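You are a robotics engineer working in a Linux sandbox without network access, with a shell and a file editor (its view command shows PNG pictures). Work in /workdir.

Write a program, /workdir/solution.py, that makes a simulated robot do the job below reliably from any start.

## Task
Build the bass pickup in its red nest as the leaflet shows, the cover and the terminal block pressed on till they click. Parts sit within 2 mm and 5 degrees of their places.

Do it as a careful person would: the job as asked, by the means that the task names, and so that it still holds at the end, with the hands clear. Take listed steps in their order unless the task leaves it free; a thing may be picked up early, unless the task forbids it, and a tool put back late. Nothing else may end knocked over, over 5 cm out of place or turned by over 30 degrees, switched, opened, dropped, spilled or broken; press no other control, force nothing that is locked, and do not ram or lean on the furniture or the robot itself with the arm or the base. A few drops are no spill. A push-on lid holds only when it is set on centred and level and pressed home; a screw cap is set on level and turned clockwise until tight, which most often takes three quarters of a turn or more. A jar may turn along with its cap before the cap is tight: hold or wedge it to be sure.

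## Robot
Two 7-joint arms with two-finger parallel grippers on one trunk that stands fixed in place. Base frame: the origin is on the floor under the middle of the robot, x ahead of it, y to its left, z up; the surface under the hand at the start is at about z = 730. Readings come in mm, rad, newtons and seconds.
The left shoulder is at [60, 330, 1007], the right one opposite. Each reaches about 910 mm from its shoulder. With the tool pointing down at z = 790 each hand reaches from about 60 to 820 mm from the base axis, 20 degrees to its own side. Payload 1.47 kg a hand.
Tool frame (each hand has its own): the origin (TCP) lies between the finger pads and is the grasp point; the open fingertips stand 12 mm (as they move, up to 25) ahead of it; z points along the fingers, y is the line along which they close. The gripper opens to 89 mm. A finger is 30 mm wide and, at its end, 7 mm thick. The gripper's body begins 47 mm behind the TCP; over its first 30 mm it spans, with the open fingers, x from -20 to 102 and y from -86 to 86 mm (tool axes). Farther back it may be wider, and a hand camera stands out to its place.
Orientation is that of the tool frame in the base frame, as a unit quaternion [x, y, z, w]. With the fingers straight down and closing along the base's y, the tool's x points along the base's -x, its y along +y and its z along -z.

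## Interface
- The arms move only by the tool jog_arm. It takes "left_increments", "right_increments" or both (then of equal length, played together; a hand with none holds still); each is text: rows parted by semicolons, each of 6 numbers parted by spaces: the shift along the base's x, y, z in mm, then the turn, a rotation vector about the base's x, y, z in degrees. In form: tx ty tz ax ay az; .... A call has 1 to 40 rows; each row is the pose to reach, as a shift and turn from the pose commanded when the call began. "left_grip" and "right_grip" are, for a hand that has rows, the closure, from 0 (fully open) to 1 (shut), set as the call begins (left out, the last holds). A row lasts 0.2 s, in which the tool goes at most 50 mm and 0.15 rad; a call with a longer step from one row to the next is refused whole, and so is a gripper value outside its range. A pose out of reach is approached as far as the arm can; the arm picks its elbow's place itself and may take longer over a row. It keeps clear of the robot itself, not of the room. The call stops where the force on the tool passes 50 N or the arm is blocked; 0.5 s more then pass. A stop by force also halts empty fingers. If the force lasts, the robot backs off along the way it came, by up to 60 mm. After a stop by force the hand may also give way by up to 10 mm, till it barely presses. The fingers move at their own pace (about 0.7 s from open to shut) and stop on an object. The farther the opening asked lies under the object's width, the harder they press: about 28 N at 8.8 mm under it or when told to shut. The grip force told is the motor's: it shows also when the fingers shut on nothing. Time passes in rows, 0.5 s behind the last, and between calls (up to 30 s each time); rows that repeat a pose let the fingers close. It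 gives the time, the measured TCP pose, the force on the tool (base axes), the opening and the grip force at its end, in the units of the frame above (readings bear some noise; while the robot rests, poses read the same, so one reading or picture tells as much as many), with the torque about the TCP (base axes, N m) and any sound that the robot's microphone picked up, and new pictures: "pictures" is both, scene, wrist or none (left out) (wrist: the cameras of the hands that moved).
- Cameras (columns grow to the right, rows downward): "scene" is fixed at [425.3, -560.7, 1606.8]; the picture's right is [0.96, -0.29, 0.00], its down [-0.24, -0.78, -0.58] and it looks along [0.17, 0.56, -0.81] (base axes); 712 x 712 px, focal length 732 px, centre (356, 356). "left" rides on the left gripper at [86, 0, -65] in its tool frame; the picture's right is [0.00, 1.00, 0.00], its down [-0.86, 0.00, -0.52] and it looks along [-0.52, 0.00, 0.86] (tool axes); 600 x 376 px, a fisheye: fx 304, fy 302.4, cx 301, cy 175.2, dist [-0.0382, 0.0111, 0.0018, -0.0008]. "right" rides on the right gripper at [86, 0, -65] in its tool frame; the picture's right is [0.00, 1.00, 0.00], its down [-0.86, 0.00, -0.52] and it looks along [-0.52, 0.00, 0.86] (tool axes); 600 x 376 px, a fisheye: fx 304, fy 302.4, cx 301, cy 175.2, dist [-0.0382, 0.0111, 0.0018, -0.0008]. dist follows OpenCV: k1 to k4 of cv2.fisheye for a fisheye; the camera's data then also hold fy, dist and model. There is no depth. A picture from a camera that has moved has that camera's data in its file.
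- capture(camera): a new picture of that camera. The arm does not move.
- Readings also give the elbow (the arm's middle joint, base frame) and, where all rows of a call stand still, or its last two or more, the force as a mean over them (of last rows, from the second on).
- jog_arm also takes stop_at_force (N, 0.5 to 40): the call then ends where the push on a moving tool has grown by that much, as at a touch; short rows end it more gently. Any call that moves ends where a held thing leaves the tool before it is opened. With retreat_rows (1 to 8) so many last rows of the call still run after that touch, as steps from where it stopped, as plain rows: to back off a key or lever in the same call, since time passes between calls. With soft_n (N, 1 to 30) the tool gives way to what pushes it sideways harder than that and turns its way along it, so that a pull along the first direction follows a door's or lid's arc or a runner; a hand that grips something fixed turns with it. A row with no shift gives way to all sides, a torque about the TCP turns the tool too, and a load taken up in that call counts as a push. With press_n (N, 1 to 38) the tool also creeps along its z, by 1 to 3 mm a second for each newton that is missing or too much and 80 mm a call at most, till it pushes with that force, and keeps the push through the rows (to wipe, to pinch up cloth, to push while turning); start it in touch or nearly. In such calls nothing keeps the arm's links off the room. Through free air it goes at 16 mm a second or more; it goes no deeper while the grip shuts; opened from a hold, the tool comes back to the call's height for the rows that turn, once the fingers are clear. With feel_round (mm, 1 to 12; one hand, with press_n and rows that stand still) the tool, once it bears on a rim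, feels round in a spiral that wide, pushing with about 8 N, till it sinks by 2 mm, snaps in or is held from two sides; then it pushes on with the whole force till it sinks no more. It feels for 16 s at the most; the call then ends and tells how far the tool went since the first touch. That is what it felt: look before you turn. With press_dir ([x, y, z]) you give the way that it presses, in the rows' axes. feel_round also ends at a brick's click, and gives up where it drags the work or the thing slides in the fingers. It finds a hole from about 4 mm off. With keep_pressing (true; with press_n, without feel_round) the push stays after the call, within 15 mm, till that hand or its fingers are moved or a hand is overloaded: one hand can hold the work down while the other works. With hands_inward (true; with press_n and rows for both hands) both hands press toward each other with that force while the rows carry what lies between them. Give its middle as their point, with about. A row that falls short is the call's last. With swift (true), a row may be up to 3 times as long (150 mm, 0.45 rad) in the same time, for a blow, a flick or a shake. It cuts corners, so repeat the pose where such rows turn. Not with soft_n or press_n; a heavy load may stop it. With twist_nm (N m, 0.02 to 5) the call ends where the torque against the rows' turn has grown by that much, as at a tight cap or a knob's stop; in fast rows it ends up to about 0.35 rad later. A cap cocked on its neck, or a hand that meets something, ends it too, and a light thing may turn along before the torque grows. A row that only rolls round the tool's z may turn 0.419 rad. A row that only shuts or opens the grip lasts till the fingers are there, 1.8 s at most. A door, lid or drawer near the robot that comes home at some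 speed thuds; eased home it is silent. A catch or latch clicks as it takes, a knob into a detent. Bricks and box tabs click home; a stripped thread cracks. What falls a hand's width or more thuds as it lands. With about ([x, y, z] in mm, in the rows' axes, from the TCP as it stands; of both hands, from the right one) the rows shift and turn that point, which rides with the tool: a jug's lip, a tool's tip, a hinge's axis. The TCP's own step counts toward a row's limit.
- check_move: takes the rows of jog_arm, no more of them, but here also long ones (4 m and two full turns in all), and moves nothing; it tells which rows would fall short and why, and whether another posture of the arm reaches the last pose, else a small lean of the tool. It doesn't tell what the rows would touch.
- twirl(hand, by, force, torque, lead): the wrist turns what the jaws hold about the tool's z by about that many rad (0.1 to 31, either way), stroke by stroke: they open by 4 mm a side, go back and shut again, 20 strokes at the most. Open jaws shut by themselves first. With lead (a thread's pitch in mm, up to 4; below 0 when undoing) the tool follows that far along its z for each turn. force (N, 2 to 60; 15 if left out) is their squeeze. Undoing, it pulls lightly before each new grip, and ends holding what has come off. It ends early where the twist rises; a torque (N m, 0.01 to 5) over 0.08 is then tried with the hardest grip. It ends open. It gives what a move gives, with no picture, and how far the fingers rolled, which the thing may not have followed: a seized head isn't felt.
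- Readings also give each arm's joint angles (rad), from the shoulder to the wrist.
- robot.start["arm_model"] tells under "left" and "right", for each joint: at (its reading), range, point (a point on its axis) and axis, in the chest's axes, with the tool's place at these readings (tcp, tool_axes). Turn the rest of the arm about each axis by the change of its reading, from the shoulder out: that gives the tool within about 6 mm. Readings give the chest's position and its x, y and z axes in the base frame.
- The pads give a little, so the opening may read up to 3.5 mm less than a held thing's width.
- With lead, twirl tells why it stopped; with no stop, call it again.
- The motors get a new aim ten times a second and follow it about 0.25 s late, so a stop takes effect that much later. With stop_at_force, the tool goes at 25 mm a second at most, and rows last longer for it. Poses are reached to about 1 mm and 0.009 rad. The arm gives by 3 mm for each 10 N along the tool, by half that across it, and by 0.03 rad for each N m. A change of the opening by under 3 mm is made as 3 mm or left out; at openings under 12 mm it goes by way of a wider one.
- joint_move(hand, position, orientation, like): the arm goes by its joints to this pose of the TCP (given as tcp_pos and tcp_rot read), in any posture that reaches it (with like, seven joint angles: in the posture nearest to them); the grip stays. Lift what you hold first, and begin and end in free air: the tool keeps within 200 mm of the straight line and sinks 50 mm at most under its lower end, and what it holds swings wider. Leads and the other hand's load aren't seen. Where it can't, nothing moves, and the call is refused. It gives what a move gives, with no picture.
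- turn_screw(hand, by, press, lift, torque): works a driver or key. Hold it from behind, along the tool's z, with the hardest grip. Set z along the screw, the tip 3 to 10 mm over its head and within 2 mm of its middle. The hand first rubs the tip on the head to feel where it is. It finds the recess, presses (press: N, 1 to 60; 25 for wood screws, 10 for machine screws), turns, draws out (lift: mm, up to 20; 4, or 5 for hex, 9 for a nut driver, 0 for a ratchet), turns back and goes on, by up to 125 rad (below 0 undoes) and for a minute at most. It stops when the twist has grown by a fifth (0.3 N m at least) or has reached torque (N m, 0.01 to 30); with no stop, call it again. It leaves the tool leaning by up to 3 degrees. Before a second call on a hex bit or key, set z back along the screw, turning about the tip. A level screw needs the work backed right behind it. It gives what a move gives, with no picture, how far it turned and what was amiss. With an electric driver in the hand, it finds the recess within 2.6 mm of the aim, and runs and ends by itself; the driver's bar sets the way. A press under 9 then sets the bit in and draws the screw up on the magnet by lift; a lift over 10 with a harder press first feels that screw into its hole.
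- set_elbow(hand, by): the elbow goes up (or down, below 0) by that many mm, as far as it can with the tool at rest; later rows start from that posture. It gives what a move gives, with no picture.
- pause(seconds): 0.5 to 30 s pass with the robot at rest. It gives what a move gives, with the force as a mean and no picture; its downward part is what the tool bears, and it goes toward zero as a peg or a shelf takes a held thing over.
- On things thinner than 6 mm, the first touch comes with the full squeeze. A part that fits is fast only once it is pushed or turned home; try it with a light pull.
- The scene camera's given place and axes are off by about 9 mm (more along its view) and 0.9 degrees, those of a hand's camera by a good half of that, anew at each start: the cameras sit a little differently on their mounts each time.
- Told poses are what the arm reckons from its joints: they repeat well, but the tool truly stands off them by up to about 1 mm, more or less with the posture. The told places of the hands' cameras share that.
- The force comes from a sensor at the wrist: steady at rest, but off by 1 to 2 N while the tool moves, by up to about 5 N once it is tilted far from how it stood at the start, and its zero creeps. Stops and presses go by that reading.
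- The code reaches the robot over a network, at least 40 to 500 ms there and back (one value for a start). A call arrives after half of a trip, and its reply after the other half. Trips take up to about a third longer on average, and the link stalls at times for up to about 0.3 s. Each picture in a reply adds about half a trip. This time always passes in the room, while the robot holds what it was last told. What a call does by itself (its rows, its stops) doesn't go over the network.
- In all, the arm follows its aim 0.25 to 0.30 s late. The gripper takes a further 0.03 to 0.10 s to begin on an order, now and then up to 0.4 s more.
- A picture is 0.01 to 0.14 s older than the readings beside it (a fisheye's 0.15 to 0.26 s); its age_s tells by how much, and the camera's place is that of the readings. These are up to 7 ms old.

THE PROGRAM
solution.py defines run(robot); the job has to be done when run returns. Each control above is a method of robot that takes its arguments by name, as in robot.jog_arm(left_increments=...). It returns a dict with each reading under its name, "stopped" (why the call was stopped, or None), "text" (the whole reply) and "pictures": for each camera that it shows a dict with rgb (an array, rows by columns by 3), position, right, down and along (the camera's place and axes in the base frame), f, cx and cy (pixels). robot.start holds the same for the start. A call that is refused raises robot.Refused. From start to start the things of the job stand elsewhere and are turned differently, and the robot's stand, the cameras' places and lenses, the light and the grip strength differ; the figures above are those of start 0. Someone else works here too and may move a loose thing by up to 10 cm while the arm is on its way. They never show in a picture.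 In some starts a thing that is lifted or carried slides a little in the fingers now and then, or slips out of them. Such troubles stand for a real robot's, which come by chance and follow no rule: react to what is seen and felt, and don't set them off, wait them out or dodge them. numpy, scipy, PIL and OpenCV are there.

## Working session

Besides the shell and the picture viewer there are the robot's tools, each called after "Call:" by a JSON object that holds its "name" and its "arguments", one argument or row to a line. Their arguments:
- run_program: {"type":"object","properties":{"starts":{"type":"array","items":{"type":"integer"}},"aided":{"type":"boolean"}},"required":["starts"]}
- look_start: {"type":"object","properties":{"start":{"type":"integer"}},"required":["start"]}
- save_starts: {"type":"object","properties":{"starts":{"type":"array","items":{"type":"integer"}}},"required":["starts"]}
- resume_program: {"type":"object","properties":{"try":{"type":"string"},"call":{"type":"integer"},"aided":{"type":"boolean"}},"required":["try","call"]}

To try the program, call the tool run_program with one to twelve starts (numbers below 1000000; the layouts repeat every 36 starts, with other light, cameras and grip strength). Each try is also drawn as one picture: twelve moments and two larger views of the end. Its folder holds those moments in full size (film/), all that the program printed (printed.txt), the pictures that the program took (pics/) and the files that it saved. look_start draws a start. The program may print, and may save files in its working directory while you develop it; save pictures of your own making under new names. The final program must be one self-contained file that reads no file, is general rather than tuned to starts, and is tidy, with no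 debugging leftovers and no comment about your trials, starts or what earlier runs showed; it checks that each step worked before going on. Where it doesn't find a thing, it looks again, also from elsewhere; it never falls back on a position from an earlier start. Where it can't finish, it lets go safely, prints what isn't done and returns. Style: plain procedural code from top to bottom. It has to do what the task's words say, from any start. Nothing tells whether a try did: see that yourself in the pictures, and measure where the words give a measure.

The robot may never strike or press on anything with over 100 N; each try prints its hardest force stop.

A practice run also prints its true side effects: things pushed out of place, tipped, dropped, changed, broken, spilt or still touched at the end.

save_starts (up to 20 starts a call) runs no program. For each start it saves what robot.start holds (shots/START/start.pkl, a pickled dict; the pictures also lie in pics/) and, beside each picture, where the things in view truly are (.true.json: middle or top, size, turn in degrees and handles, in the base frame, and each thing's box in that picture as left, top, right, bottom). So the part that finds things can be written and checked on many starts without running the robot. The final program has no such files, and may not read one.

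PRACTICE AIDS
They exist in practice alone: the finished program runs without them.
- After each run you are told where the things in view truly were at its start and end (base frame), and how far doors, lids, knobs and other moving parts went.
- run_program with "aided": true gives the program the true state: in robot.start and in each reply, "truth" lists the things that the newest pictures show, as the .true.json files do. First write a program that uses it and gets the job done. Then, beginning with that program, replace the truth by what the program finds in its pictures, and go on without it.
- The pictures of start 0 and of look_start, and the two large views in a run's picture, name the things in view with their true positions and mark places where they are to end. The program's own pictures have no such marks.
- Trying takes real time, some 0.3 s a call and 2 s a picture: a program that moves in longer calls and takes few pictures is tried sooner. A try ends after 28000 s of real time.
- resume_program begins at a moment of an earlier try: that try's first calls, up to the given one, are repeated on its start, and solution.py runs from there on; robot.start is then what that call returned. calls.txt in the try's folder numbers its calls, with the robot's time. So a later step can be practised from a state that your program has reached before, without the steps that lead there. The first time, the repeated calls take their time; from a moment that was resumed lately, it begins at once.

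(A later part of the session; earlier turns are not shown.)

View /workdir/runs/016_start162/film.png

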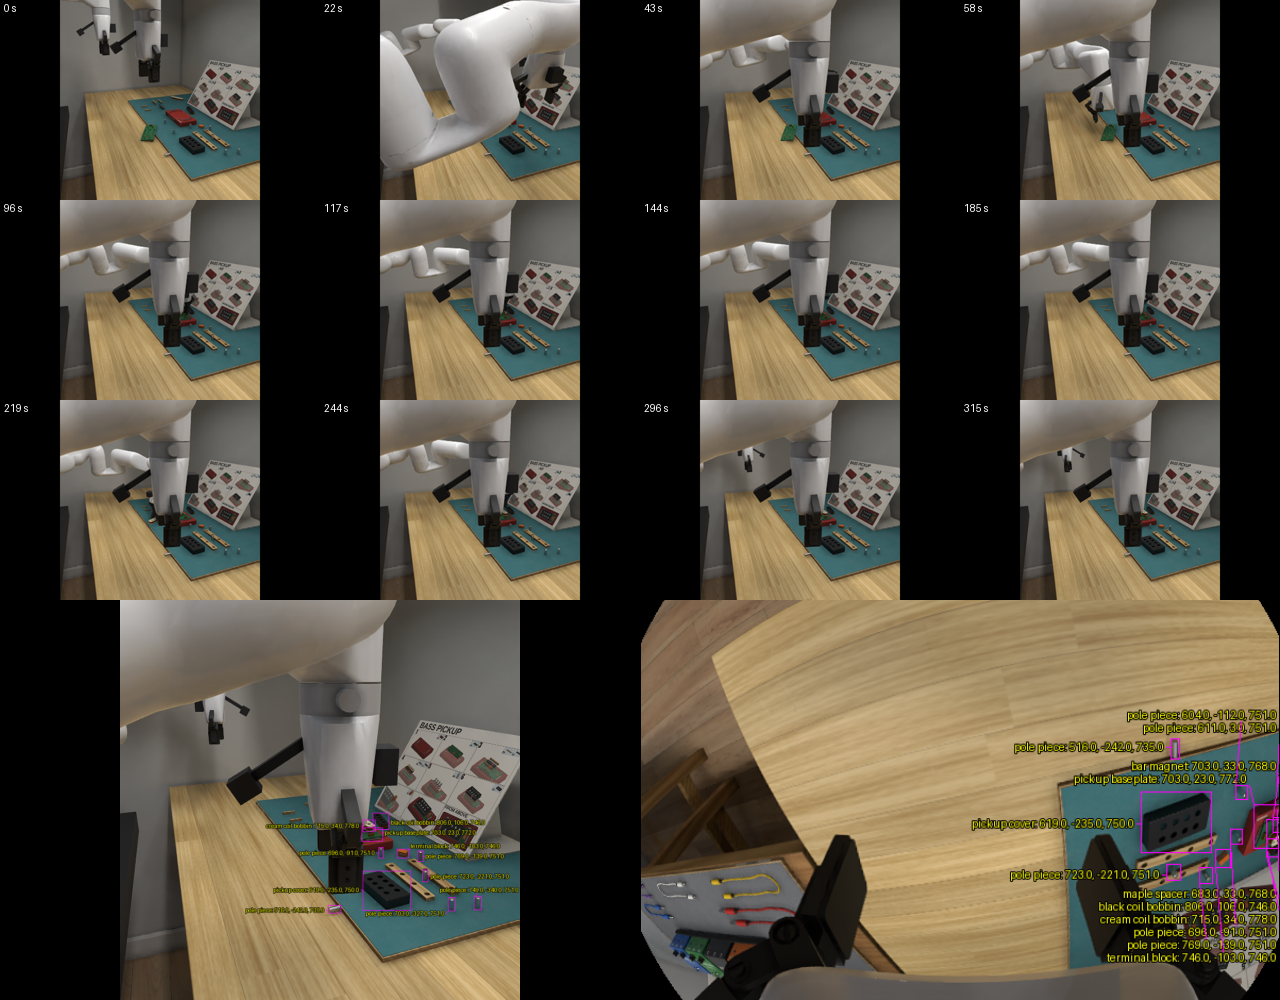

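```bash
cd /workdir && wc -l src/*.py && cat src/a_geometry.py src/b_parts.py
```

```text
  209 src/a_geometry.py
  104 src/b_parts.py
  268 src/c_motion.py
  560 src/d_vision.py
  156 src/e_planning.py
  332 src/f_work.py
 1629 total
from itertools import product

import cv2
import numpy as np
from scipy import ndimage
from scipy.spatial.transform import Rotation

X, Y, Z = np.eye(3)


# ---------------------------------------------------------------- frames (4 x 4, mm)

def frame(place=(0, 0, 0), axes=None):
    pose = np.eye(4)
    pose[:3, 3] = place
    if axes is not None:
        pose[:3, :3] = axes
    return pose


def turn(axis, degrees):
    return frame(axes=cv2.Rodrigues(np.asarray(axis, float) * np.radians(degrees))[0])


def shift(x=0.0, y=0.0, z=0.0):
    return frame((x, y, z))


def inverse(pose):
    return frame(-pose[:3, :3].T @ pose[:3, 3], pose[:3, :3].T)


def carry(pose, points):
    return np.asarray(points, float) @ pose[:3, :3].T + pose[:3, 3]


def nudge(six):
    """The frame of a shift (mm) and a rotation vector (degrees)."""
    return frame(six[:3], cv2.Rodrigues(np.radians(np.asarray(six[3:6], float)))[0])


def turn_between(start, goal):
    """Rotation vector (degrees, base axes) that takes one frame's axes to another's."""
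    return np.degrees(Rotation.from_matrix(goal[:3, :3] @ start[:3, :3].T).as_rotvec())


def unit(vectors):
    vectors = np.asarray(vectors, float)
    return vectors / (np.linalg.norm(vectors, axis=-1, keepdims=True) + 1e-12)


def heading(direction):
    return np.degrees(np.arctan2(direction[1], direction[0]))


def lean(direction):
    """Degrees between a direction and straight up."""
    return np.degrees(np.arccos(np.clip(unit(direction)[2], -1, 1)))


# ---------------------------------------------------------------- lenses

def to_pixels(lens, points):
    """Pixels of points given in the camera's own frame."""
    x, y, z = points[..., 0], points[..., 1], points[..., 2]
    if lens["dist"] is None:
        scale = 1 / np.maximum(z, 1e-6)
    else:
        radius = np.hypot(x, y) + 1e-9
        angle = np.arctan2(radius, z)
        square, (k1, k2, k3, k4) = np.minimum(angle, 1.5) ** 2, lens["dist"]
        scale = angle * (1 + square * (k1 + square * (k2 + square * (k3 + square * k4)))) / radius
    return np.stack([lens["cx"] + lens["fx"] * scale * x, lens["cy"] + lens["fy"] * scale * y], -1)


def to_rays(lens, pixels):
    """Unit rays of pixels, in the camera's own frame."""
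    pixels = np.asarray(pixels, float)
    x = (pixels[..., 0] - lens["cx"]) / lens["fx"]
    y = (pixels[..., 1] - lens["cy"]) / lens["fy"]
    if lens["dist"] is None:
        return unit(np.stack([x, y, np.ones_like(x)], -1))
    bent = np.hypot(x, y) + 1e-9
    angle = bent
    for _ in range(6):
        angle = bent / np.polyval([*lens["dist"][::-1], 1], angle ** 2)
    return np.stack([np.sin(angle) * x / bent, np.sin(angle) * y / bent, np.cos(angle)], -1)


def sample(image, pixels):
    """Values of an image at an array of pixels of any shape."""
    flat = np.clip(pixels, -5, 5000).reshape(-1, 2).astype(np.float32)
    count = len(flat)
    flat = np.concatenate([flat, np.zeros((-count % 1024 or 1024, 2), np.float32)]).reshape(-1, 1024, 2)
    values = cv2.remap(image, flat, None, cv2.INTER_LINEAR, borderMode=cv2.BORDER_REPLICATE)
    return values.reshape(-1, *image.shape[2:])[:count].reshape(*pixels.shape[:-1], *image.shape[2:])


# ---------------------------------------------------------------- edge models
# An edge model is an array with one row for each sample: its place, the edge's
# direction, the normals of the two faces that meet there, and, for the flank
# of a rod, the rod's signed radius.

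def edge(start, end, face_a, face_b, step=2.0, radius=0.0):
    start, end = np.asarray(start, float), np.asarray(end, float)
    count = max(2, int(np.linalg.norm(end - start) / step + 0.37))
    places = start + (end - start) * ((np.arange(count) + 0.5) / count)[:, None]
    rest = np.r_[unit(end - start), face_a, face_b, radius]
    return np.hstack([places, np.tile(rest, (count, 1))])


def arc(x, y, z, radius, face=Z, outward=1, span=(0, 360), count=20):
    angles = np.radians(span[0] + (span[1] - span[0]) * (np.arange(count) + 0.5) / count)
    spokes = np.stack([np.cos(angles), np.sin(angles), np.zeros(count)], 1)
    return np.hstack([spokes * radius + (x, y, z), np.cross(Z, spokes), np.tile(face, (count, 1)),
                      spokes * outward, np.zeros((count, 1))])


def rim(x, y, z, length, width, corner=0.0, face=Z, outward=1, step=2.0):
    """The outline of a level rectangle with rounded corners."""
    a, b = length / 2, width / 2
    clip = max(corner, 0.6)
    pieces = []
    for s in (1, -1):
        pieces.append(edge((x - a + clip, y + s * b, z), (x + a - clip, y + s * b, z), face, Y * s * outward, step))
        pieces.append(edge((x + s * a, y - b + clip, z), (x + s * a, y + b - clip, z), face, X * s * outward,
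                           min(step, width / 6)))
    if corner > 2.5:
        for k, (sx, sy) in enumerate(((1, 1), (-1, 1), (-1, -1), (1, -1))):
            pieces.append(arc(x + sx * (a - corner), y + sy * (b - corner), z, corner, face, outward,
                              (90 * k, 90 * k + 90), 8 if corner > 7 else 3))
    return np.vstack(pieces)


def rod(x, y, low, high, radius, step=1.5):
    return np.vstack([edge((x, y, low), (x, y, high), Z, -Z, step, s * radius) for s in (1, -1)])


def cuboid(x, y, low, high, length, width, step=2.0):
    posts = [edge((x + sx * length / 2, y + sy * width / 2, low + 0.5),
                  (x + sx * length / 2, y + sy * width / 2, high - 0.5), X * sx, Y * sy, step)
             for sx in (1, -1) for sy in (1, -1)]
    return np.vstack([rim(x, y, high, length, width, step=step),
                      rim(x, y, low, length, width, face=-Z, step=step), *posts])


def cube_faces():
    """The outlines of the six faces of a cube that spans -1 to 1, as rows of points."""
    run, ones = np.linspace(-1, 1, 8), np.ones(8)
    square = np.stack([np.r_[run, ones, -run, -ones], np.r_[-ones, run, ones, -run], np.ones(32)], 1)
    return np.array([np.roll(square * side, axis, 1) for side in (1, -1) for axis in range(3)])


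CUBE_FACES = cube_faces()


def box(x, y, low, high, length, width):
    """A solid block, as its frame and half sizes."""
    return shift(x, y, (low + high) / 2), np.array([length, width, high - low]) / 2


def moved(pose, boxes, grow=0.0):
    return [(pose @ centre, half + grow) for centre, half in boxes]


def hidden(eye, points, boxes):
    """Which points have one of the boxes between them and the eye."""
    result = np.zeros(len(points), bool)
    for centre, half in boxes:
        back = inverse(centre)
        origin = carry(back, eye)
        way = carry(back, points) - origin
        way[np.abs(way) < 1e-9] = 1e-9
        near, far = (-half - origin) / way, (half - origin) / way
        enter, leave = np.minimum(near, far).max(1), np.maximum(near, far).min(1)
        result |= (enter < leave) & (enter < 1) & (leave > 0)
    return result


def gap_to(points, boxes):
    """Distance of each point from the nearest box, negative inside it."""
    result = np.full(len(points), 1e3)
    for centre, half in boxes:
        over = np.abs(carry(inverse(centre), points)) - half
        result = np.minimum(result, np.linalg.norm(np.maximum(over, 0), axis=1) + np.minimum(over.max(1), 0))
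    return result


def lift_needed(tools, boxes, around):
    """For each tool frame, how far it must rise before its boxes clear the boxes around (below 0: room to spare)."""
    placed = tools[:, None] @ np.array([centre for centre, _ in boxes])
    halves = np.array([half for _, half in boxes])
    stands, sizes = np.array([centre for centre, _ in around]), np.array([half for _, half in around])
    extents = (np.abs(placed[..., :3, :3]) @ halves[..., None])[..., 0]
    spans = (np.abs(stands[:, :3, :3]) @ sizes[..., None])[..., 0]
    apart = placed[:, :, None, :3, 3] - stands[:, :3, 3]
    apart[..., :2] = np.abs(apart[..., :2])
    n, b, m = np.nonzero((apart < extents[:, :, None] + spans + (0, 0, 20)).all(-1))
    own, other = placed[n, b, :3, :3], stands[m, :3, :3]
    a, c = own.transpose(0, 2, 1), other.transpose(0, 2, 1)
    axes = np.concatenate([a, c, np.cross(a[:, :, None], c[:, None]).reshape(-1, 9, 3)], 1)
    touch = np.abs(axes @ own) @ halves[b, :, None] + np.abs(axes @ other) @ sizes[m, :, None] + 1e-4
    offset = axes @ (placed[n, b, :3, 3] - stands[m, :3, 3])[..., None]
    rate = np.where(np.abs(axes[..., 2:]) < 1e-9, 1e-9, axes[..., 2:])
    first, second = ((-touch - offset) / rate)[..., 0], ((touch - offset) / rate)[..., 0]
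    low, high = np.minimum(first, second).max(1), np.maximum(first, second).min(1)
    result = np.full(len(tools), -20.0)
    np.maximum.at(result, n[low < high], high[low < high])
    return result


# ---------------------------------------------------------------- the parts
# A part's frame lies in the middle of its body, with z up as the part sits in the
# pickup. The jaws take it across y. The nest's frame lies on its top, amid its guides,
# with x toward the header's end.

SIZE = {"baseplate": (126.4, 54, 5), "spacer": (62, 6, 6), "magnet": (62, 12, 6),
        "cream": (95, 22, 13), "black": (95, 22, 13), "pole": (9, 9, 22),
        "cover": (101.5, 52.2, 19.4), "block": (12, 22, 15)}
MIDDLE, ROW, PITCH, PIN, SIDE_POCKET, HEADER = -10.0, 11.7, 19.05, 42.7, 20.2, 54.5
HOLES = [(k - 1.5) * PITCH for k in range(4)]
NEST_HEIGHT, MAT_HEIGHT, REST_HEIGHT, GUIDE_HEIGHT = 22.0, 10.0, 8.0, 2.0

# The leaflet's steps: each part's name and its seat (the baseplate's on the nest, the others' on the baseplate).
SEATS = {"baseplate": shift(0, 0, 2.5),
         "spacer 1": shift(MIDDLE, SIDE_POCKET, 3.2), "spacer 2": shift(MIDDLE, -SIDE_POCKET, 3.2),
         "magnet": shift(MIDDLE, 0, 3.2),
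         "cream bobbin": shift(MIDDLE, ROW, 13), "black bobbin": shift(MIDDLE, -ROW, 13),
         **{f"pole {k + 1}": shift(MIDDLE + HOLES[k % 4], ROW if k < 4 else -ROW, 13.5) for k in range(8)},
         "cover": shift(MIDDLE, 0, 12.2), "block": shift(HEADER, 0, 10)}

# How far above its seat a part first meets what guides it, and from how high it may slide home alone.
ENTRY = {"baseplate": 2.5, "spacer": 2.5, "magnet": 2.5, "cream": 11.5, "black": 11.5,
         "pole": 16.5, "cover": 16.5, "block": 7.0}
SLIDE = {"baseplate": 0.5, "spacer": 0.6, "magnet": 0.6, "cream": 6.5, "black": 6.5,
         "pole": 10.0, "cover": 0.0, "block": 0.0}
# How far above its seat a part may stop and yet surely be in its guides; the flat ones are always felt in.
SURELY_IN = {"cream": 3.0, "black": 3.0, "pole": 3.5, "cover": 3.0, "block": 1.5}
FEEL_FORCE = {"cover": 10, "block": 22}


def kind_of(name):
    return name.split()[0]


def edges_of_nest():
    guides = [rim(s * 67, 0, 1.8, 6, 40) for s in (1, -1)]
    guides += [rim(s * 55.7, t * 30.8, 1.8, 13.5, 6) for s in (1, -1) for t in (1, -1)]
    return np.vstack([rim(-2, 0, -1.9, 176, 90, 6, step=3), *guides])


def edges_of_baseplate():
    length, width, _ = SIZE["baseplate"]
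    pieces = [rim(0, 0, 2.5, length, width, 3), rim(0, 0, -2.5, length, width, 3, face=-Z),
              cuboid(HEADER, 0, 2.5, 9.5, 5, 15, 1.2), rim(MIDDLE, 0, 2.5, 63.2, 13.1, outward=-1, step=3)]
    for s in (1, -1):
        pieces.append(rim(MIDDLE, s * SIDE_POCKET, 2.5, 63.2, 7, outward=-1, step=3))
        pieces += [rod(MIDDLE + t * PIN, s * ROW, 3.5, 14.5, 1.5) for t in (1, -1)]
    return np.vstack(pieces)


def edges_of_bobbin():
    return np.vstack([rim(0, 0, 6.5, 95, 22, 9), rim(0, 0, -6.5, 95, 22, 9, face=-Z),
                      *[arc(x, 0, 6.5, 5, outward=-1) for x in HOLES],
                      *[arc(s * PIN, 0, 6.5, 2, outward=-1, count=8) for s in (1, -1)]])


def edges_of_cover():
    length, width, height = SIZE["cover"]
    return np.vstack([rim(0, 0, height / 2, length, width, 3), rim(0, 0, -height / 2, length, width, 3, face=-Z),
                      *[arc(x, s * ROW, height / 2, 5.5, outward=-1, count=16) for x in HOLES for s in (1, -1)]])


def edges_of_pole():
    return np.vstack([arc(0, 0, 11, 4, count=24), arc(0, 0, -11, 4, face=-Z, count=24), rod(0, 0, -9.5, 9.5, 4.5)])


EDGES = {"nest": edges_of_nest(), "baseplate": edges_of_baseplate(),
         "spacer": cuboid(0, 0, -3, 3, 62, 6), "magnet": cuboid(0, 0, -3, 3, 62, 12),
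         "cream": edges_of_bobbin(), "black": edges_of_bobbin(), "pole": edges_of_pole(),
         "cover": edges_of_cover(), "block": cuboid(0, 0, -7.5, 7.5, 12, 22, 1.2)}

OUTLINES = {kind: np.vstack([rim(0, 0, s * height / 2, length, width, corner, face=s * Z) for s in (1, -1)])
            for kind, corner in (("baseplate", 3), ("cream", 9), ("black", 9), ("cover", 3))
            for length, width, height in [SIZE[kind]]}
OUTLINES.update({kind: EDGES[kind] for kind in ("spacer", "magnet", "pole", "block")})
OUTLINES["disc"] = arc(0, 0, 11, 4.2, count=32)
OUTLINES["disc"][:, 9:12] -= 1.5 * Z

SOLIDS = {kind: [(frame(), np.array(size) / 2)] for kind, size in SIZE.items()}
SOLIDS["baseplate"] += [box(HEADER, 0, 2.5, 9.5, 5, 15)]
SOLIDS["baseplate"] += [box(MIDDLE + t * PIN, s * ROW, 2.5, 17.5, 3, 3) for s in (1, -1) for t in (1, -1)]
SOLIDS["nest"] = [box(-2, 0, -NEST_HEIGHT, 0, 176, 90), *[box(s * 67, 0, 0, GUIDE_HEIGHT, 6, 40) for s in (1, -1)],
                  *[box(s * 55.7, t * 30.8, 0, GUIDE_HEIGHT, 13.5, 6) for s in (1, -1) for t in (1, -1)]]


def spins_of(kind):
    """The turns about its own z that leave a part looking the same."""
    step = {"baseplate": 360, "pole": 15}.get(kind, 180)
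    return np.array([turn(Z, angle) for angle in range(0, 360, step)])


def roll_of(pose):
    """How many degrees a part is rolled about its y, away from upright, to the nearest quarter turn."""
    return int(90 * round(np.degrees(np.arctan2(-pose[2, 0], pose[2, 2])) / 90)) % 360


def corners_of(kind):
    return np.array(list(product((-0.5, 0.5), repeat=3))) * SIZE[kind]


def half_height(kind, pose):
    return np.abs(pose[2, :3]) @ SIZE[kind] / 2
```

```bash
cd /workdir && cat src/c_motion.py && cat mk.sh ed.py dbg.py
```

```text
# ---------------------------------------------------------------- what is known

HANDS = ("right", "left")
SIDE = {"left": 1, "right": -1}
DOWN = turn(Y, 180)
MOUNT = frame((86.2, 0, -65), np.array([[0, 1, 0], [-0.8563, 0, -0.5165], [-0.5165, 0, 0.8563]]).T)
ELBOW_OUT = [-1.0, 1.5, 2.0, 1.96, -1.3, 1.95, -2.1]
FULL_OPEN = 89.0
ELBOW_ROOM = 695.0    # how far to the side of the nest an elbow may go, for the room's wall

session = {}    # the robot, and the hand that is at work
arms = {}       # for each hand: its last readings and its camera's calibration
bench = {}      # the nest, the mat and the fixed things around them
loose = {}      # for each kind, the poses of the parts that lie about
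fitted = {}     # for each part that is in, its pose on the baseplate (the baseplate's on the nest)


def pose_in_nest(name):
    on_nest = bench["nest"] @ fitted["baseplate"]
    return on_nest if name == "baseplate" else on_nest @ fitted[name]


def assembly(without=()):
    boxes = moved(bench["nest"], SOLIDS["nest"])
    for name in fitted:
        if name not in without:
            boxes += moved(pose_in_nest(name), SOLIDS[kind_of(name)], (0.7, 0.7, 0) if kind_of(name) == "pole" else 0)
    return boxes


def obstacles(but=None):
    """Boxes for all that a hand could hit, except the loose part at that pose."""
    if "racks" not in bench:
        return [box(650, 0, 600, 800, 900, 1400)]
    boxes = bench["floors"] + bench["leaflet"] + bench["racks"] + assembly()
    for kind, poses in loose.items():
        boxes += [solid for pose in poses if pose is not but for solid in moved(pose, SOLIDS[kind], (2.5, 2.5, 1.0))]
    return boxes


# ---------------------------------------------------------------- the arms

def fingertip(width):
    """How far the fingertips stand ahead of the TCP at an opening."""
    return np.sqrt(55 ** 2 - (width / 2 - 9) ** 2) - 29.6


def hand_boxes(narrow, wide):
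    """Boxes, in the tool's frame, for all that the hand fills between two openings."""
    tip = fingertip(np.clip(18, narrow, wide))
    boxes = [box(0, 0, -47, tip - 40, 40, wide + 72), box(0, 0, -77, -47, 42, 172), box(82, 0, -110, -47, 44, 50),
             box(0, 0, -140, -77, 90, 130), box(0, 0, -200, -140, 160, 160), box(0, 0, -320, -200, 220, 220)]
    inner = narrow / 2 + 0.3
    for outer, back, front in ((wide / 2 + 7.6, tip - 16.5, tip), (wide / 2 + 12.6, tip - 40, tip - 16)):
        boxes += [box(0, s * (inner + outer) / 2, back, front, 30, outer - inner) for s in (1, -1)]
    return boxes


def to_shoulder(hand, tools):
    """From the wrist to the shoulder, for one tool frame or a stack of them."""
    return np.array([60, 330 * SIDE[hand], 1007]) - (tools[..., :3, 3] - 246.8 * tools[..., :3, 2])


def to_elbow(hand, tools, outward):
    """From the wrist to the elbow, when that share of the arm's bend points out to the side."""
    way = to_shoulder(hand, tools)
    bend = np.sqrt(np.maximum(361 ** 2 - np.sum(way ** 2, -1, keepdims=True) / 4, 0))
    return 0.55 * way + outward * bend * SIDE[hand] * unit(np.cross(way, Z))


def elbow_room(hand, tools):
    """How much farther out the elbow could go."""
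    out = 330 + SIDE[hand] * (to_elbow(hand, tools, 0.92) - to_shoulder(hand, tools))[..., 1]
    return ELBOW_ROOM + (SIDE[hand] * bench["nest"][1, 3] if "nest" in bench else -145) - out


def wrist_angle(hand, tools):
    """The angle (degrees) that the last joint would take, with the elbow held out to the side."""
    elbow = to_elbow(hand, tools, 0.8)
    seen = np.arctan2(np.sum(elbow * tools[..., :3, 1], -1), np.sum(elbow * tools[..., :3, 0], -1))
    return (SIDE[hand] * np.degrees(seen) + 10.6) % 360 - 180


def strain(hand, tools):
    """How awkward tool frames are for an arm: zero at ease, infinite out of reach."""
    way = to_shoulder(hand, tools)
    span = np.linalg.norm(way, axis=-1)
    along = np.sum(way * tools[..., :3, 2], -1)
    stretch = np.hypot(along, np.sqrt(span ** 2 - along ** 2) - 76)
    wrist, room = np.abs(wrist_angle(hand, tools)), elbow_room(hand, tools)
    cost = sum(np.maximum(excess, 0) ** 2 for excess in (
        (stretch - 615) / 20, (wrist - 130) / 15, (along / span - 0.3) / 0.2, (380 - span) / 40, (20 - room) / 12))
    beyond = (stretch > 641) | (wrist > 158) | (along > 0.65 * span) | (span < 300) | (room < 0)
    return np.where(beyond | (tools[..., 2, 2] > -0.53), np.inf, cost)


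def note(reply):
    """Take over a reply's readings, and return a view for each hand camera's picture in it."""
    views = {}
    session["clicks"] += any(word in str(reply.get("heard")) for word in ("click", "snap"))
    for hand, arm in arms.items():
        told = frame(reply[hand + "_tcp_pos"], Rotation.from_quat(reply[hand + "_tcp_rot"]).as_matrix())
        picture = reply["pictures"].get(hand)
        if picture:
            axes = Rotation.from_matrix(np.array([picture["right"], picture["down"], picture["along"]]).T)
            finer = frame(picture["position"], axes.as_matrix()) @ inverse(MOUNT)
            arm["biases"].append(finer[:3, 3] - told[:3, 3])
            told = finer
        else:
            told[:3, 3] += np.mean(arm["biases"][-6:], 0) if arm["biases"] else 0
        arm.update(told=told, width=reply[hand + "_width"], force=np.array(reply[hand + "_force"]),
                   wrist=np.degrees(reply[hand + "_joint angles"][6]))
        if picture:
            views[hand] = {"hand": hand, "told": told, "width": arm["width"], "rgb": picture["rgb"],
                           "light": (picture["rgb"].astype(np.float32) / 255) ** 2.2,
                           "fx": picture["f"], "fy": picture["fy"], "cx": picture["cx"], "cy": picture["cy"],
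                           "dist": list(picture["dist"])}
    return views


def tool(hand):
    return frame(arms[hand]["offset"]) @ arms[hand]["told"]


def aim(hand):
    """The pose that a hand was last told to take. The tool stands within a millimetre of it."""
    return frame(arms[hand]["offset"]) @ arms[hand]["aim"]


def settle(hand, sent=None):
    """Keep track of a hand's aim: the pose that it was sent to, drawn toward the readings."""
    arm = arms[hand]
    arm["aim"] = arm["told"]
    if sent is not None:
        way, swing = (sent - tool(hand))[:3, 3], turn_between(tool(hand), sent)
        if np.linalg.norm(way) < 2 and np.linalg.norm(swing) < 1.5:
            arm["aim"] = frame(arm["told"][:3, 3] + 0.75 * way, (turn(swing, 0.75) @ arm["told"])[:3, :3])


def raised(pose, height, up=Z):
    return frame(height * up) @ pose


def between(start, goal, step=45.0):
    """Frames on the straight, shortest way to a goal, each within one row of the last."""
    way, swing = goal[:3, 3] - start[:3, 3], turn_between(start, goal)
    count = max(1, int(np.ceil(max(np.linalg.norm(way) / step, np.linalg.norm(swing) / 8))))
    return [frame(start[:3, 3] + way * k / count, (turn(swing, k / count) @ start)[:3, :3])
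            for k in range(1, count + 1)]


def rows_text(start, frames):
    rows = [np.r_[pose[:3, 3] - start[:3, 3], turn_between(start, pose)] for pose in frames]
    return "; ".join(" ".join(f"{value:.3f}" for value in row) for row in rows)


def jog(hand, frames, opening=None, look=False, **options):
    """Move a hand through frames. Returns the reply, with the view under "view" if one was asked for."""
    frames = list(frames) + [frames[-1]] * (2 if look else 0)
    if opening is not None:
        options[hand + "_grip"] = float(np.clip(1 - opening / FULL_OPEN, 0, 1))
    while True:
        rows, frames = frames[:40], frames[40:]
        options[hand + "_increments"] = rows_text(aim(hand), rows)
        reply = session["robot"].jog_arm(pictures="wrist" if look and not frames else "none", **options)
        reply["view"] = note(reply).get(hand)
        settle(hand, None if reply["stopped"] or "press_n" in options else rows[-1])
        if not frames or reply["stopped"]:
            return reply
        frames = between(aim(hand), frames[0], 48)[:-1] + frames


def route(hand, start, goal, wrist):
    """Frames from start to goal, with the hand turning the way round that its wrist allows."""
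    swing = np.cross(start[:3, 2], goal[:3, 2])
    swing = unit(swing) * np.degrees(np.arctan2(np.linalg.norm(swing), start[:3, 2] @ goal[:3, 2]))
    twist = heading((turn(swing, 1) @ start)[:3, :3].T @ goal[:3, 0])
    twist += 360 * round((SIDE[hand] * (wrist - wrist_angle(hand, goal)) - twist) / 360)
    way = goal[:3, 3] - start[:3, 3]
    count = int(max(np.linalg.norm(way) / 40, (abs(twist) + np.linalg.norm(swing)) / 7.9)) + 1
    return np.array([frame(start[:3, 3] + way * part, (turn(swing, part) @ start @ turn(Z, twist * part))[:3, :3])
                     for part in np.arange(count + 1) / count])


def safe_route(hand, goal, boxes):
    """A route that rises over all in its way, and swerves toward the robot round what is too tall."""
    start = aim(hand)
    straight = route(hand, start, goal, arms[hand]["wrist"])
    boxes, around = moved(frame(), boxes, 5.0), obstacles()
    choices = []
    for swerve in (0, 40, 80, 130):
        path = straight.copy()
        path[:, 0, 3] -= swerve * np.sin(np.linspace(0, np.pi, len(path))) ** 0.5
        needed = path[:, 2, 3] + lift_needed(path, boxes, around) + 6
        needed = ndimage.maximum_filter1d(np.maximum(needed, path[:, 2, 3]), 3, mode="nearest")
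        path[:, 2, 3] = np.minimum(np.maximum.accumulate(needed), np.maximum.accumulate(needed[::-1])[::-1])
        excess = path[:, 2, 3].max() - straight[:, 2, 3].max()
        choices.append((max(excess - 60, 0) + 0.1 * swerve + 20 * np.isinf(strain(hand, path)).sum(), path))
        if choices[-1][0] <= 0.1 * swerve:
            break
    path = min(choices, key=lambda choice: choice[0])[1]
    frames = between(start, path[0], 15) + [path[0]] if path[0][2, 3] > start[2, 3] + 0.5 else []
    for here, there in zip(path[:-1], path[1:]):
        frames += between(here, there)
    return frames + (between(path[-1], goal, 20) if path[-1][2, 3] > goal[2, 3] + 0.01 else [])


def travel(hand, goal, opening=None, load=(), look=False):
    """Bring a hand to a goal through free air, after the other hand has made room."""
    other = session.get("hand")
    session["hand"] = hand
    if other not in (None, hand):
        park(other)
    width = arms[hand]["width"]
    boxes = hand_boxes(*sorted((width, width if opening is None else opening))) + list(load)
    return jog(hand, safe_route(hand, goal, boxes), opening, look)


def park(hand):
    """Take an empty hand out to its own side, turning it only as far as needed."""
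    goals = np.array([shift(x, y * SIDE[hand], 950) @ turn(Z, yaw) @ DOWN
                      for x, y, yaw in product((420, 490, 560), (470, 420, 370, 320), range(0, 360, 15))])
    turning = np.abs(wrist_angle(hand, goals) - arms[hand]["wrist"])
    goal = goals[np.argmin(strain(hand, goals) + turning / 40 + goals[:, 0, 3] / 150 - np.abs(goals[:, 1, 3]) / 50)]
    width = arms[hand]["width"]
    jog(hand, safe_route(hand, goal, hand_boxes(width, width)))


def viewpoint(hands, point, distance, sights=(Z,), yaw=None):
    """The hand and the tool frame that best see a point from one of these directions, and from about that yaw."""
    choices = []
    for hand in hands:
        across = unit(np.cross(Z, to_shoulder(hand, frame(point))))
        for tilt, angle, aside in product((0, 10, 20, 30, 40), range(0, 360, 15), (0, -22, 22)):
            pose = turn(across, tilt) @ turn(Z, angle) @ DOWN
            aim = pose @ MOUNT @ turn(X, 4) @ turn(Y, aside) @ shift(z=distance)
            pose[:3, 3] = point - aim[:3, 3]
            off = np.degrees(np.arccos(np.clip(np.max(unit(sights) @ -aim[:3, 2]), -1, 1)))
            away = (np.linalg.norm(turn_between(tool(hand), pose)) / 150 if yaw is None
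                    else abs((angle - yaw + 180) % 360 - 180) / 20)
            choices.append((strain(hand, pose) + tilt / 10 + abs(aside) / 12 + (off / 22) ** 2 + away
                            + (0 if hand == session.get("hand") else 1), hand, pose))
    clear = lift_needed(np.array([pose for _, _, pose in choices]), hand_boxes(12, FULL_OPEN), obstacles()) < -12
    cost, hand, pose = min(((cost if ok else np.inf, hand, pose) for (cost, hand, pose), ok in zip(choices, clear)),
                           key=lambda choice: choice[0])
    return (hand, pose) if np.isfinite(cost) else (None, None)


def get_ready(robot):
    """Take the first readings and swing both elbows out, which lets each hand cross the middle."""
    for known in (session, arms, bench, loose, fitted):
        known.clear()
    session.update(robot=robot, failed=[], clicks=0)
    for hand in HANDS:
        arms[hand] = {"biases": [], "offset": np.zeros(3), "mount": MOUNT}
    note(robot.start)
    for hand, place in (("right", [480, -370, 980]), ("left", [540, 200, 980])):
        note(robot.joint_move(hand=hand, position=place, orientation=[0, 1, 0, 0], like=ELBOW_OUT))
        settle(hand)


def survey_pose(hand, x, y, z):
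    """The tool frame that has a hand's camera look down on the bench from that place."""
    pose = turn(Z, 90 * SIDE[hand]) @ turn(Y, 15) @ DOWN
    pose[:3, 3] = np.array([x, y, z]) - (pose @ MOUNT)[:3, 3]
    return pose
#!/bin/bash
# mk.sh [extra files]: build solution.py
cd /workdir; cat src/*.py "$@" > solution.py; python3 -m pyflakes solution.py 2>/dev/null | head; python3 -c "compile(open('solution.py').read(),'s','exec')"; wc -l solution.py
def sub(path, old, new, n=1):
    path='/workdir/src/'+path if '/' not in path else path
    s=open(path).read(); assert s.count(old)>=1, (path, old[:60])
    if n==1: assert s.count(old)==1, (path, old[:60], s.count(old))
    open(path,'w').write(s.replace(old,new))
def swap(path, name, new):
    """replace a whole top-level function"""
    import re
    path='/workdir/src/'+path
    s=open(path).read(); m=re.search(r'^def %s\(.*?(?=^\S|\Z)'%name, s, re.S|re.M)
    m=re.search(r'^def %s\((?:.*\n)(?:(?:[ \t].*|)\n)*'%name, s+'\n', re.M); assert m, name
    tail=s[m.end():]
    open(path,'w').write((s[:m.start()]+(new.strip('\n')+'\n\n\n' if new.strip() else '')+tail).rstrip('\n')+'\n')


# ---- development logging
import pickle, copy, time as _time, traceback
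np.set_printoptions(precision=2, suppress=True, linewidth=220)
LOG = []; ST = {'t': 0, 'n': 0, 'truth': None, 'call': 0, 'out': None, 'flags': []}
def _six(P): return np.r_[P[:3, 3], turn_between(frame(), P)]
def _p(*a):
    if ST['out'] is None: ST['out'] = open('log.txt', 'w')
    print('%6.1f c%d' % (ST['t'], ST['call']), *a, flush=True, file=ST['out'])
_note = note
def note(reply):
    V = _note(reply); ST['t'] = reply.get('time_s', 0)
    if reply is not session['robot'].start: ST['call'] += 1
    if reply.get('truth'): ST['truth'] = reply['truth']
    extra = {k[-28:]: reply[k] for k in reply if any(w in k for w in ('sound', 'heard', 'reach', 'micro', 'first touch'))}
    stop = str(reply.get('stopped') or '').split(': ', 1)[-1].split(';')[0].replace('the force on the tool changed by as much as was asked', '')
    if stop or extra:
        h = session.get('hand'); _p('   !', stop[:110], str(extra)[:200] if extra else '', 'F', arms[h]['force'] if h else '', 'w', arms[h]['width'] if h else '')
    for v in V.values(): v['id'] = ST['call']; v['truth'] = reply.get('truth'); v['time'] = ST['t']
    ST['reply'] = reply
    if 'left_elbow' in reply and reply['left_elbow'][1] > ST.get('elbow', (0,))[0]: ST['elbow'] = (reply['left_elbow'][1], ST['call'])
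    return V
def _slim(a):
    if isinstance(a, dict) and 'rgb' in a: return {k: a[k] for k in a if k not in ('rgb', 'light', 'colours')}
    if isinstance(a, (list, tuple)) and a and isinstance(a[0], dict): return [_slim(x) for x in a]
    return a
def _wrap(fn, show=None, keep=False):
    if fn not in globals(): return
    f = globals()[fn]
    def g(*a, **k):
        if keep: state = copy.deepcopy((arms, {k: v for k, v in bench.items() if k != 'bare'}, loose, fitted, [_slim(x) for x in a]))
        r = f(*a, **k)
        if keep: LOG.append({'fn': fn, 'state': state, 'result': r, 't': ST['t'], 'call': ST['call'], 'hand': session.get('hand')})
        if fn == 'map_parts': LOG[-1]['bare'] = bench['bare'].astype(np.uint8); LOG[-1]['loose'] = copy.deepcopy(loose); LOG[-1]['racks'] = copy.deepcopy(bench['racks'])
        if show:
            try: s = show(r, *a, **({} if fn != 'judge' else k))
            except Exception as e: s = 'show failed %r' % e
            if s: _p(fn, s)
        return r
    globals()[fn] = g
def _tilt(P): return np.degrees(np.arcsin(P[2, 0]))
_wrap('calibrate', lambda r, h, *a: '%s %s %.2f %s' % (h, _six(r[0]), r[1], _six(inverse(MOUNT) @ arms[h]['mount'])))
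_wrap('map_parts', lambda r, *a: ' '.join('%s:%s' % (k, ','.join(str(p[:3, 3].round().astype(int)) + ('L' if roll_of(p) else '') for p in v)) for k, v in loose.items()), True)
_wrap('examine', lambda r, v, k, g: '%s #%d ' % (k, v['id']) + ('NONE' if r is None else '%s d%s lean %.0f' % (r[:3, 3], (r - g)[:3, 3], lean(r[:3, 2]))), True)
_wrap('plan', lambda r, n, p: '' if r else '%s NONE at %s' % (n, _six(p)), True)
_wrap('take', lambda r, k, p, m: '%s %s tilt %.0f cost %.1f drop %.1f open %.0f seat %s w %.1f %s' % (k, m['hand'], _tilt(m['take']), m['cost'], m['drop'], m['opening'], m['seat'], arms[m['hand']]['width'], 'FAILED' if r is None else ''), True)
def _sh(r, v, k, held, *a):
    ST['part'] = view_tool(v) @ r[0]
    return '%s #%d %s %.2f' % (k, v['id'], _six(inverse(held) @ r[0]), r[1])
_wrap('sight_held', _sh, True)
def _ss(r, v, n, hid):
    s = '   d%s' % _six(inverse(seat_of(n)) @ r)
    if ST.get('part') is not None:
        q = max(r @ spins_of(kind_of(n)), key=lambda p: np.sum(p[:3, :3] * ST['part'][:3, :3])); s += ' err %s' % _six(inverse(q) @ ST['part']); ST['part'] = None
    return s
_wrap('sight_seat', _ss, True)
_wrap('sight_fitted', lambda r, v, n: '%s #%d %s %.2f' % (n, v['id'], _six(r[0]), r[1]), True)
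_wrap('lower', lambda r, h, g, *a: '%s left %s F %s' % ('touch' if r['stopped'] else 'free', (tool(h) - g)[:3, 3], arms[h]['force']))
_wrap('feel_in', lambda r, n, m, g: '%s %s %s drop %.1f' % (n, r, (tool(m['hand']) - g)[:3, 3], m['drop']))
_wrap('press_home', lambda r, n: '%s %s' % (n, r))
_wrap('insert', lambda r, n, *a: '' if r == 'in' else '%s %s' % (n, r))
_wrap('set_down', lambda r, k, *a: '%s %s' % (k, r))
_wrap('install', lambda r, n: '%s %s ==========' % (n, r))
_wrap('search_near', lambda r, k, *a: '%s %s %s' % (k, r, _six(loose[k][0]) if r else ''))
_wrap('check', lambda r, n: '' if r else n + ' NOT SEATED')
_wrap('judge', lambda r, v, k, *a, **kw: ('%s %s %.2f' % (k, _six(r[1]), r[0])) if kw.get('fallen') else '')
_wrap('candidates', None, True)
_run = run
def run(robot):
    t0 = _time.process_time()
    try: _run(robot)
    except Exception:
        _p(traceback.format_exc()); print('CRASH', traceback.format_exc()[-80:])
    _p('cpu %.0f' % (_time.process_time() - t0), 'elbow', ST.get('elbow'), 'nest', bench['nest'][:3, 3] if 'nest' in bench else None)
    try:
        r = robot.capture(camera='scene'); LOG.append({'fn': 'end', 'truth': r.get('truth'), 'nest': bench.get('nest')})
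    except Exception as e: _p('capture', e)
    pickle.dump(LOG, open('log.pkl', 'wb'))
```

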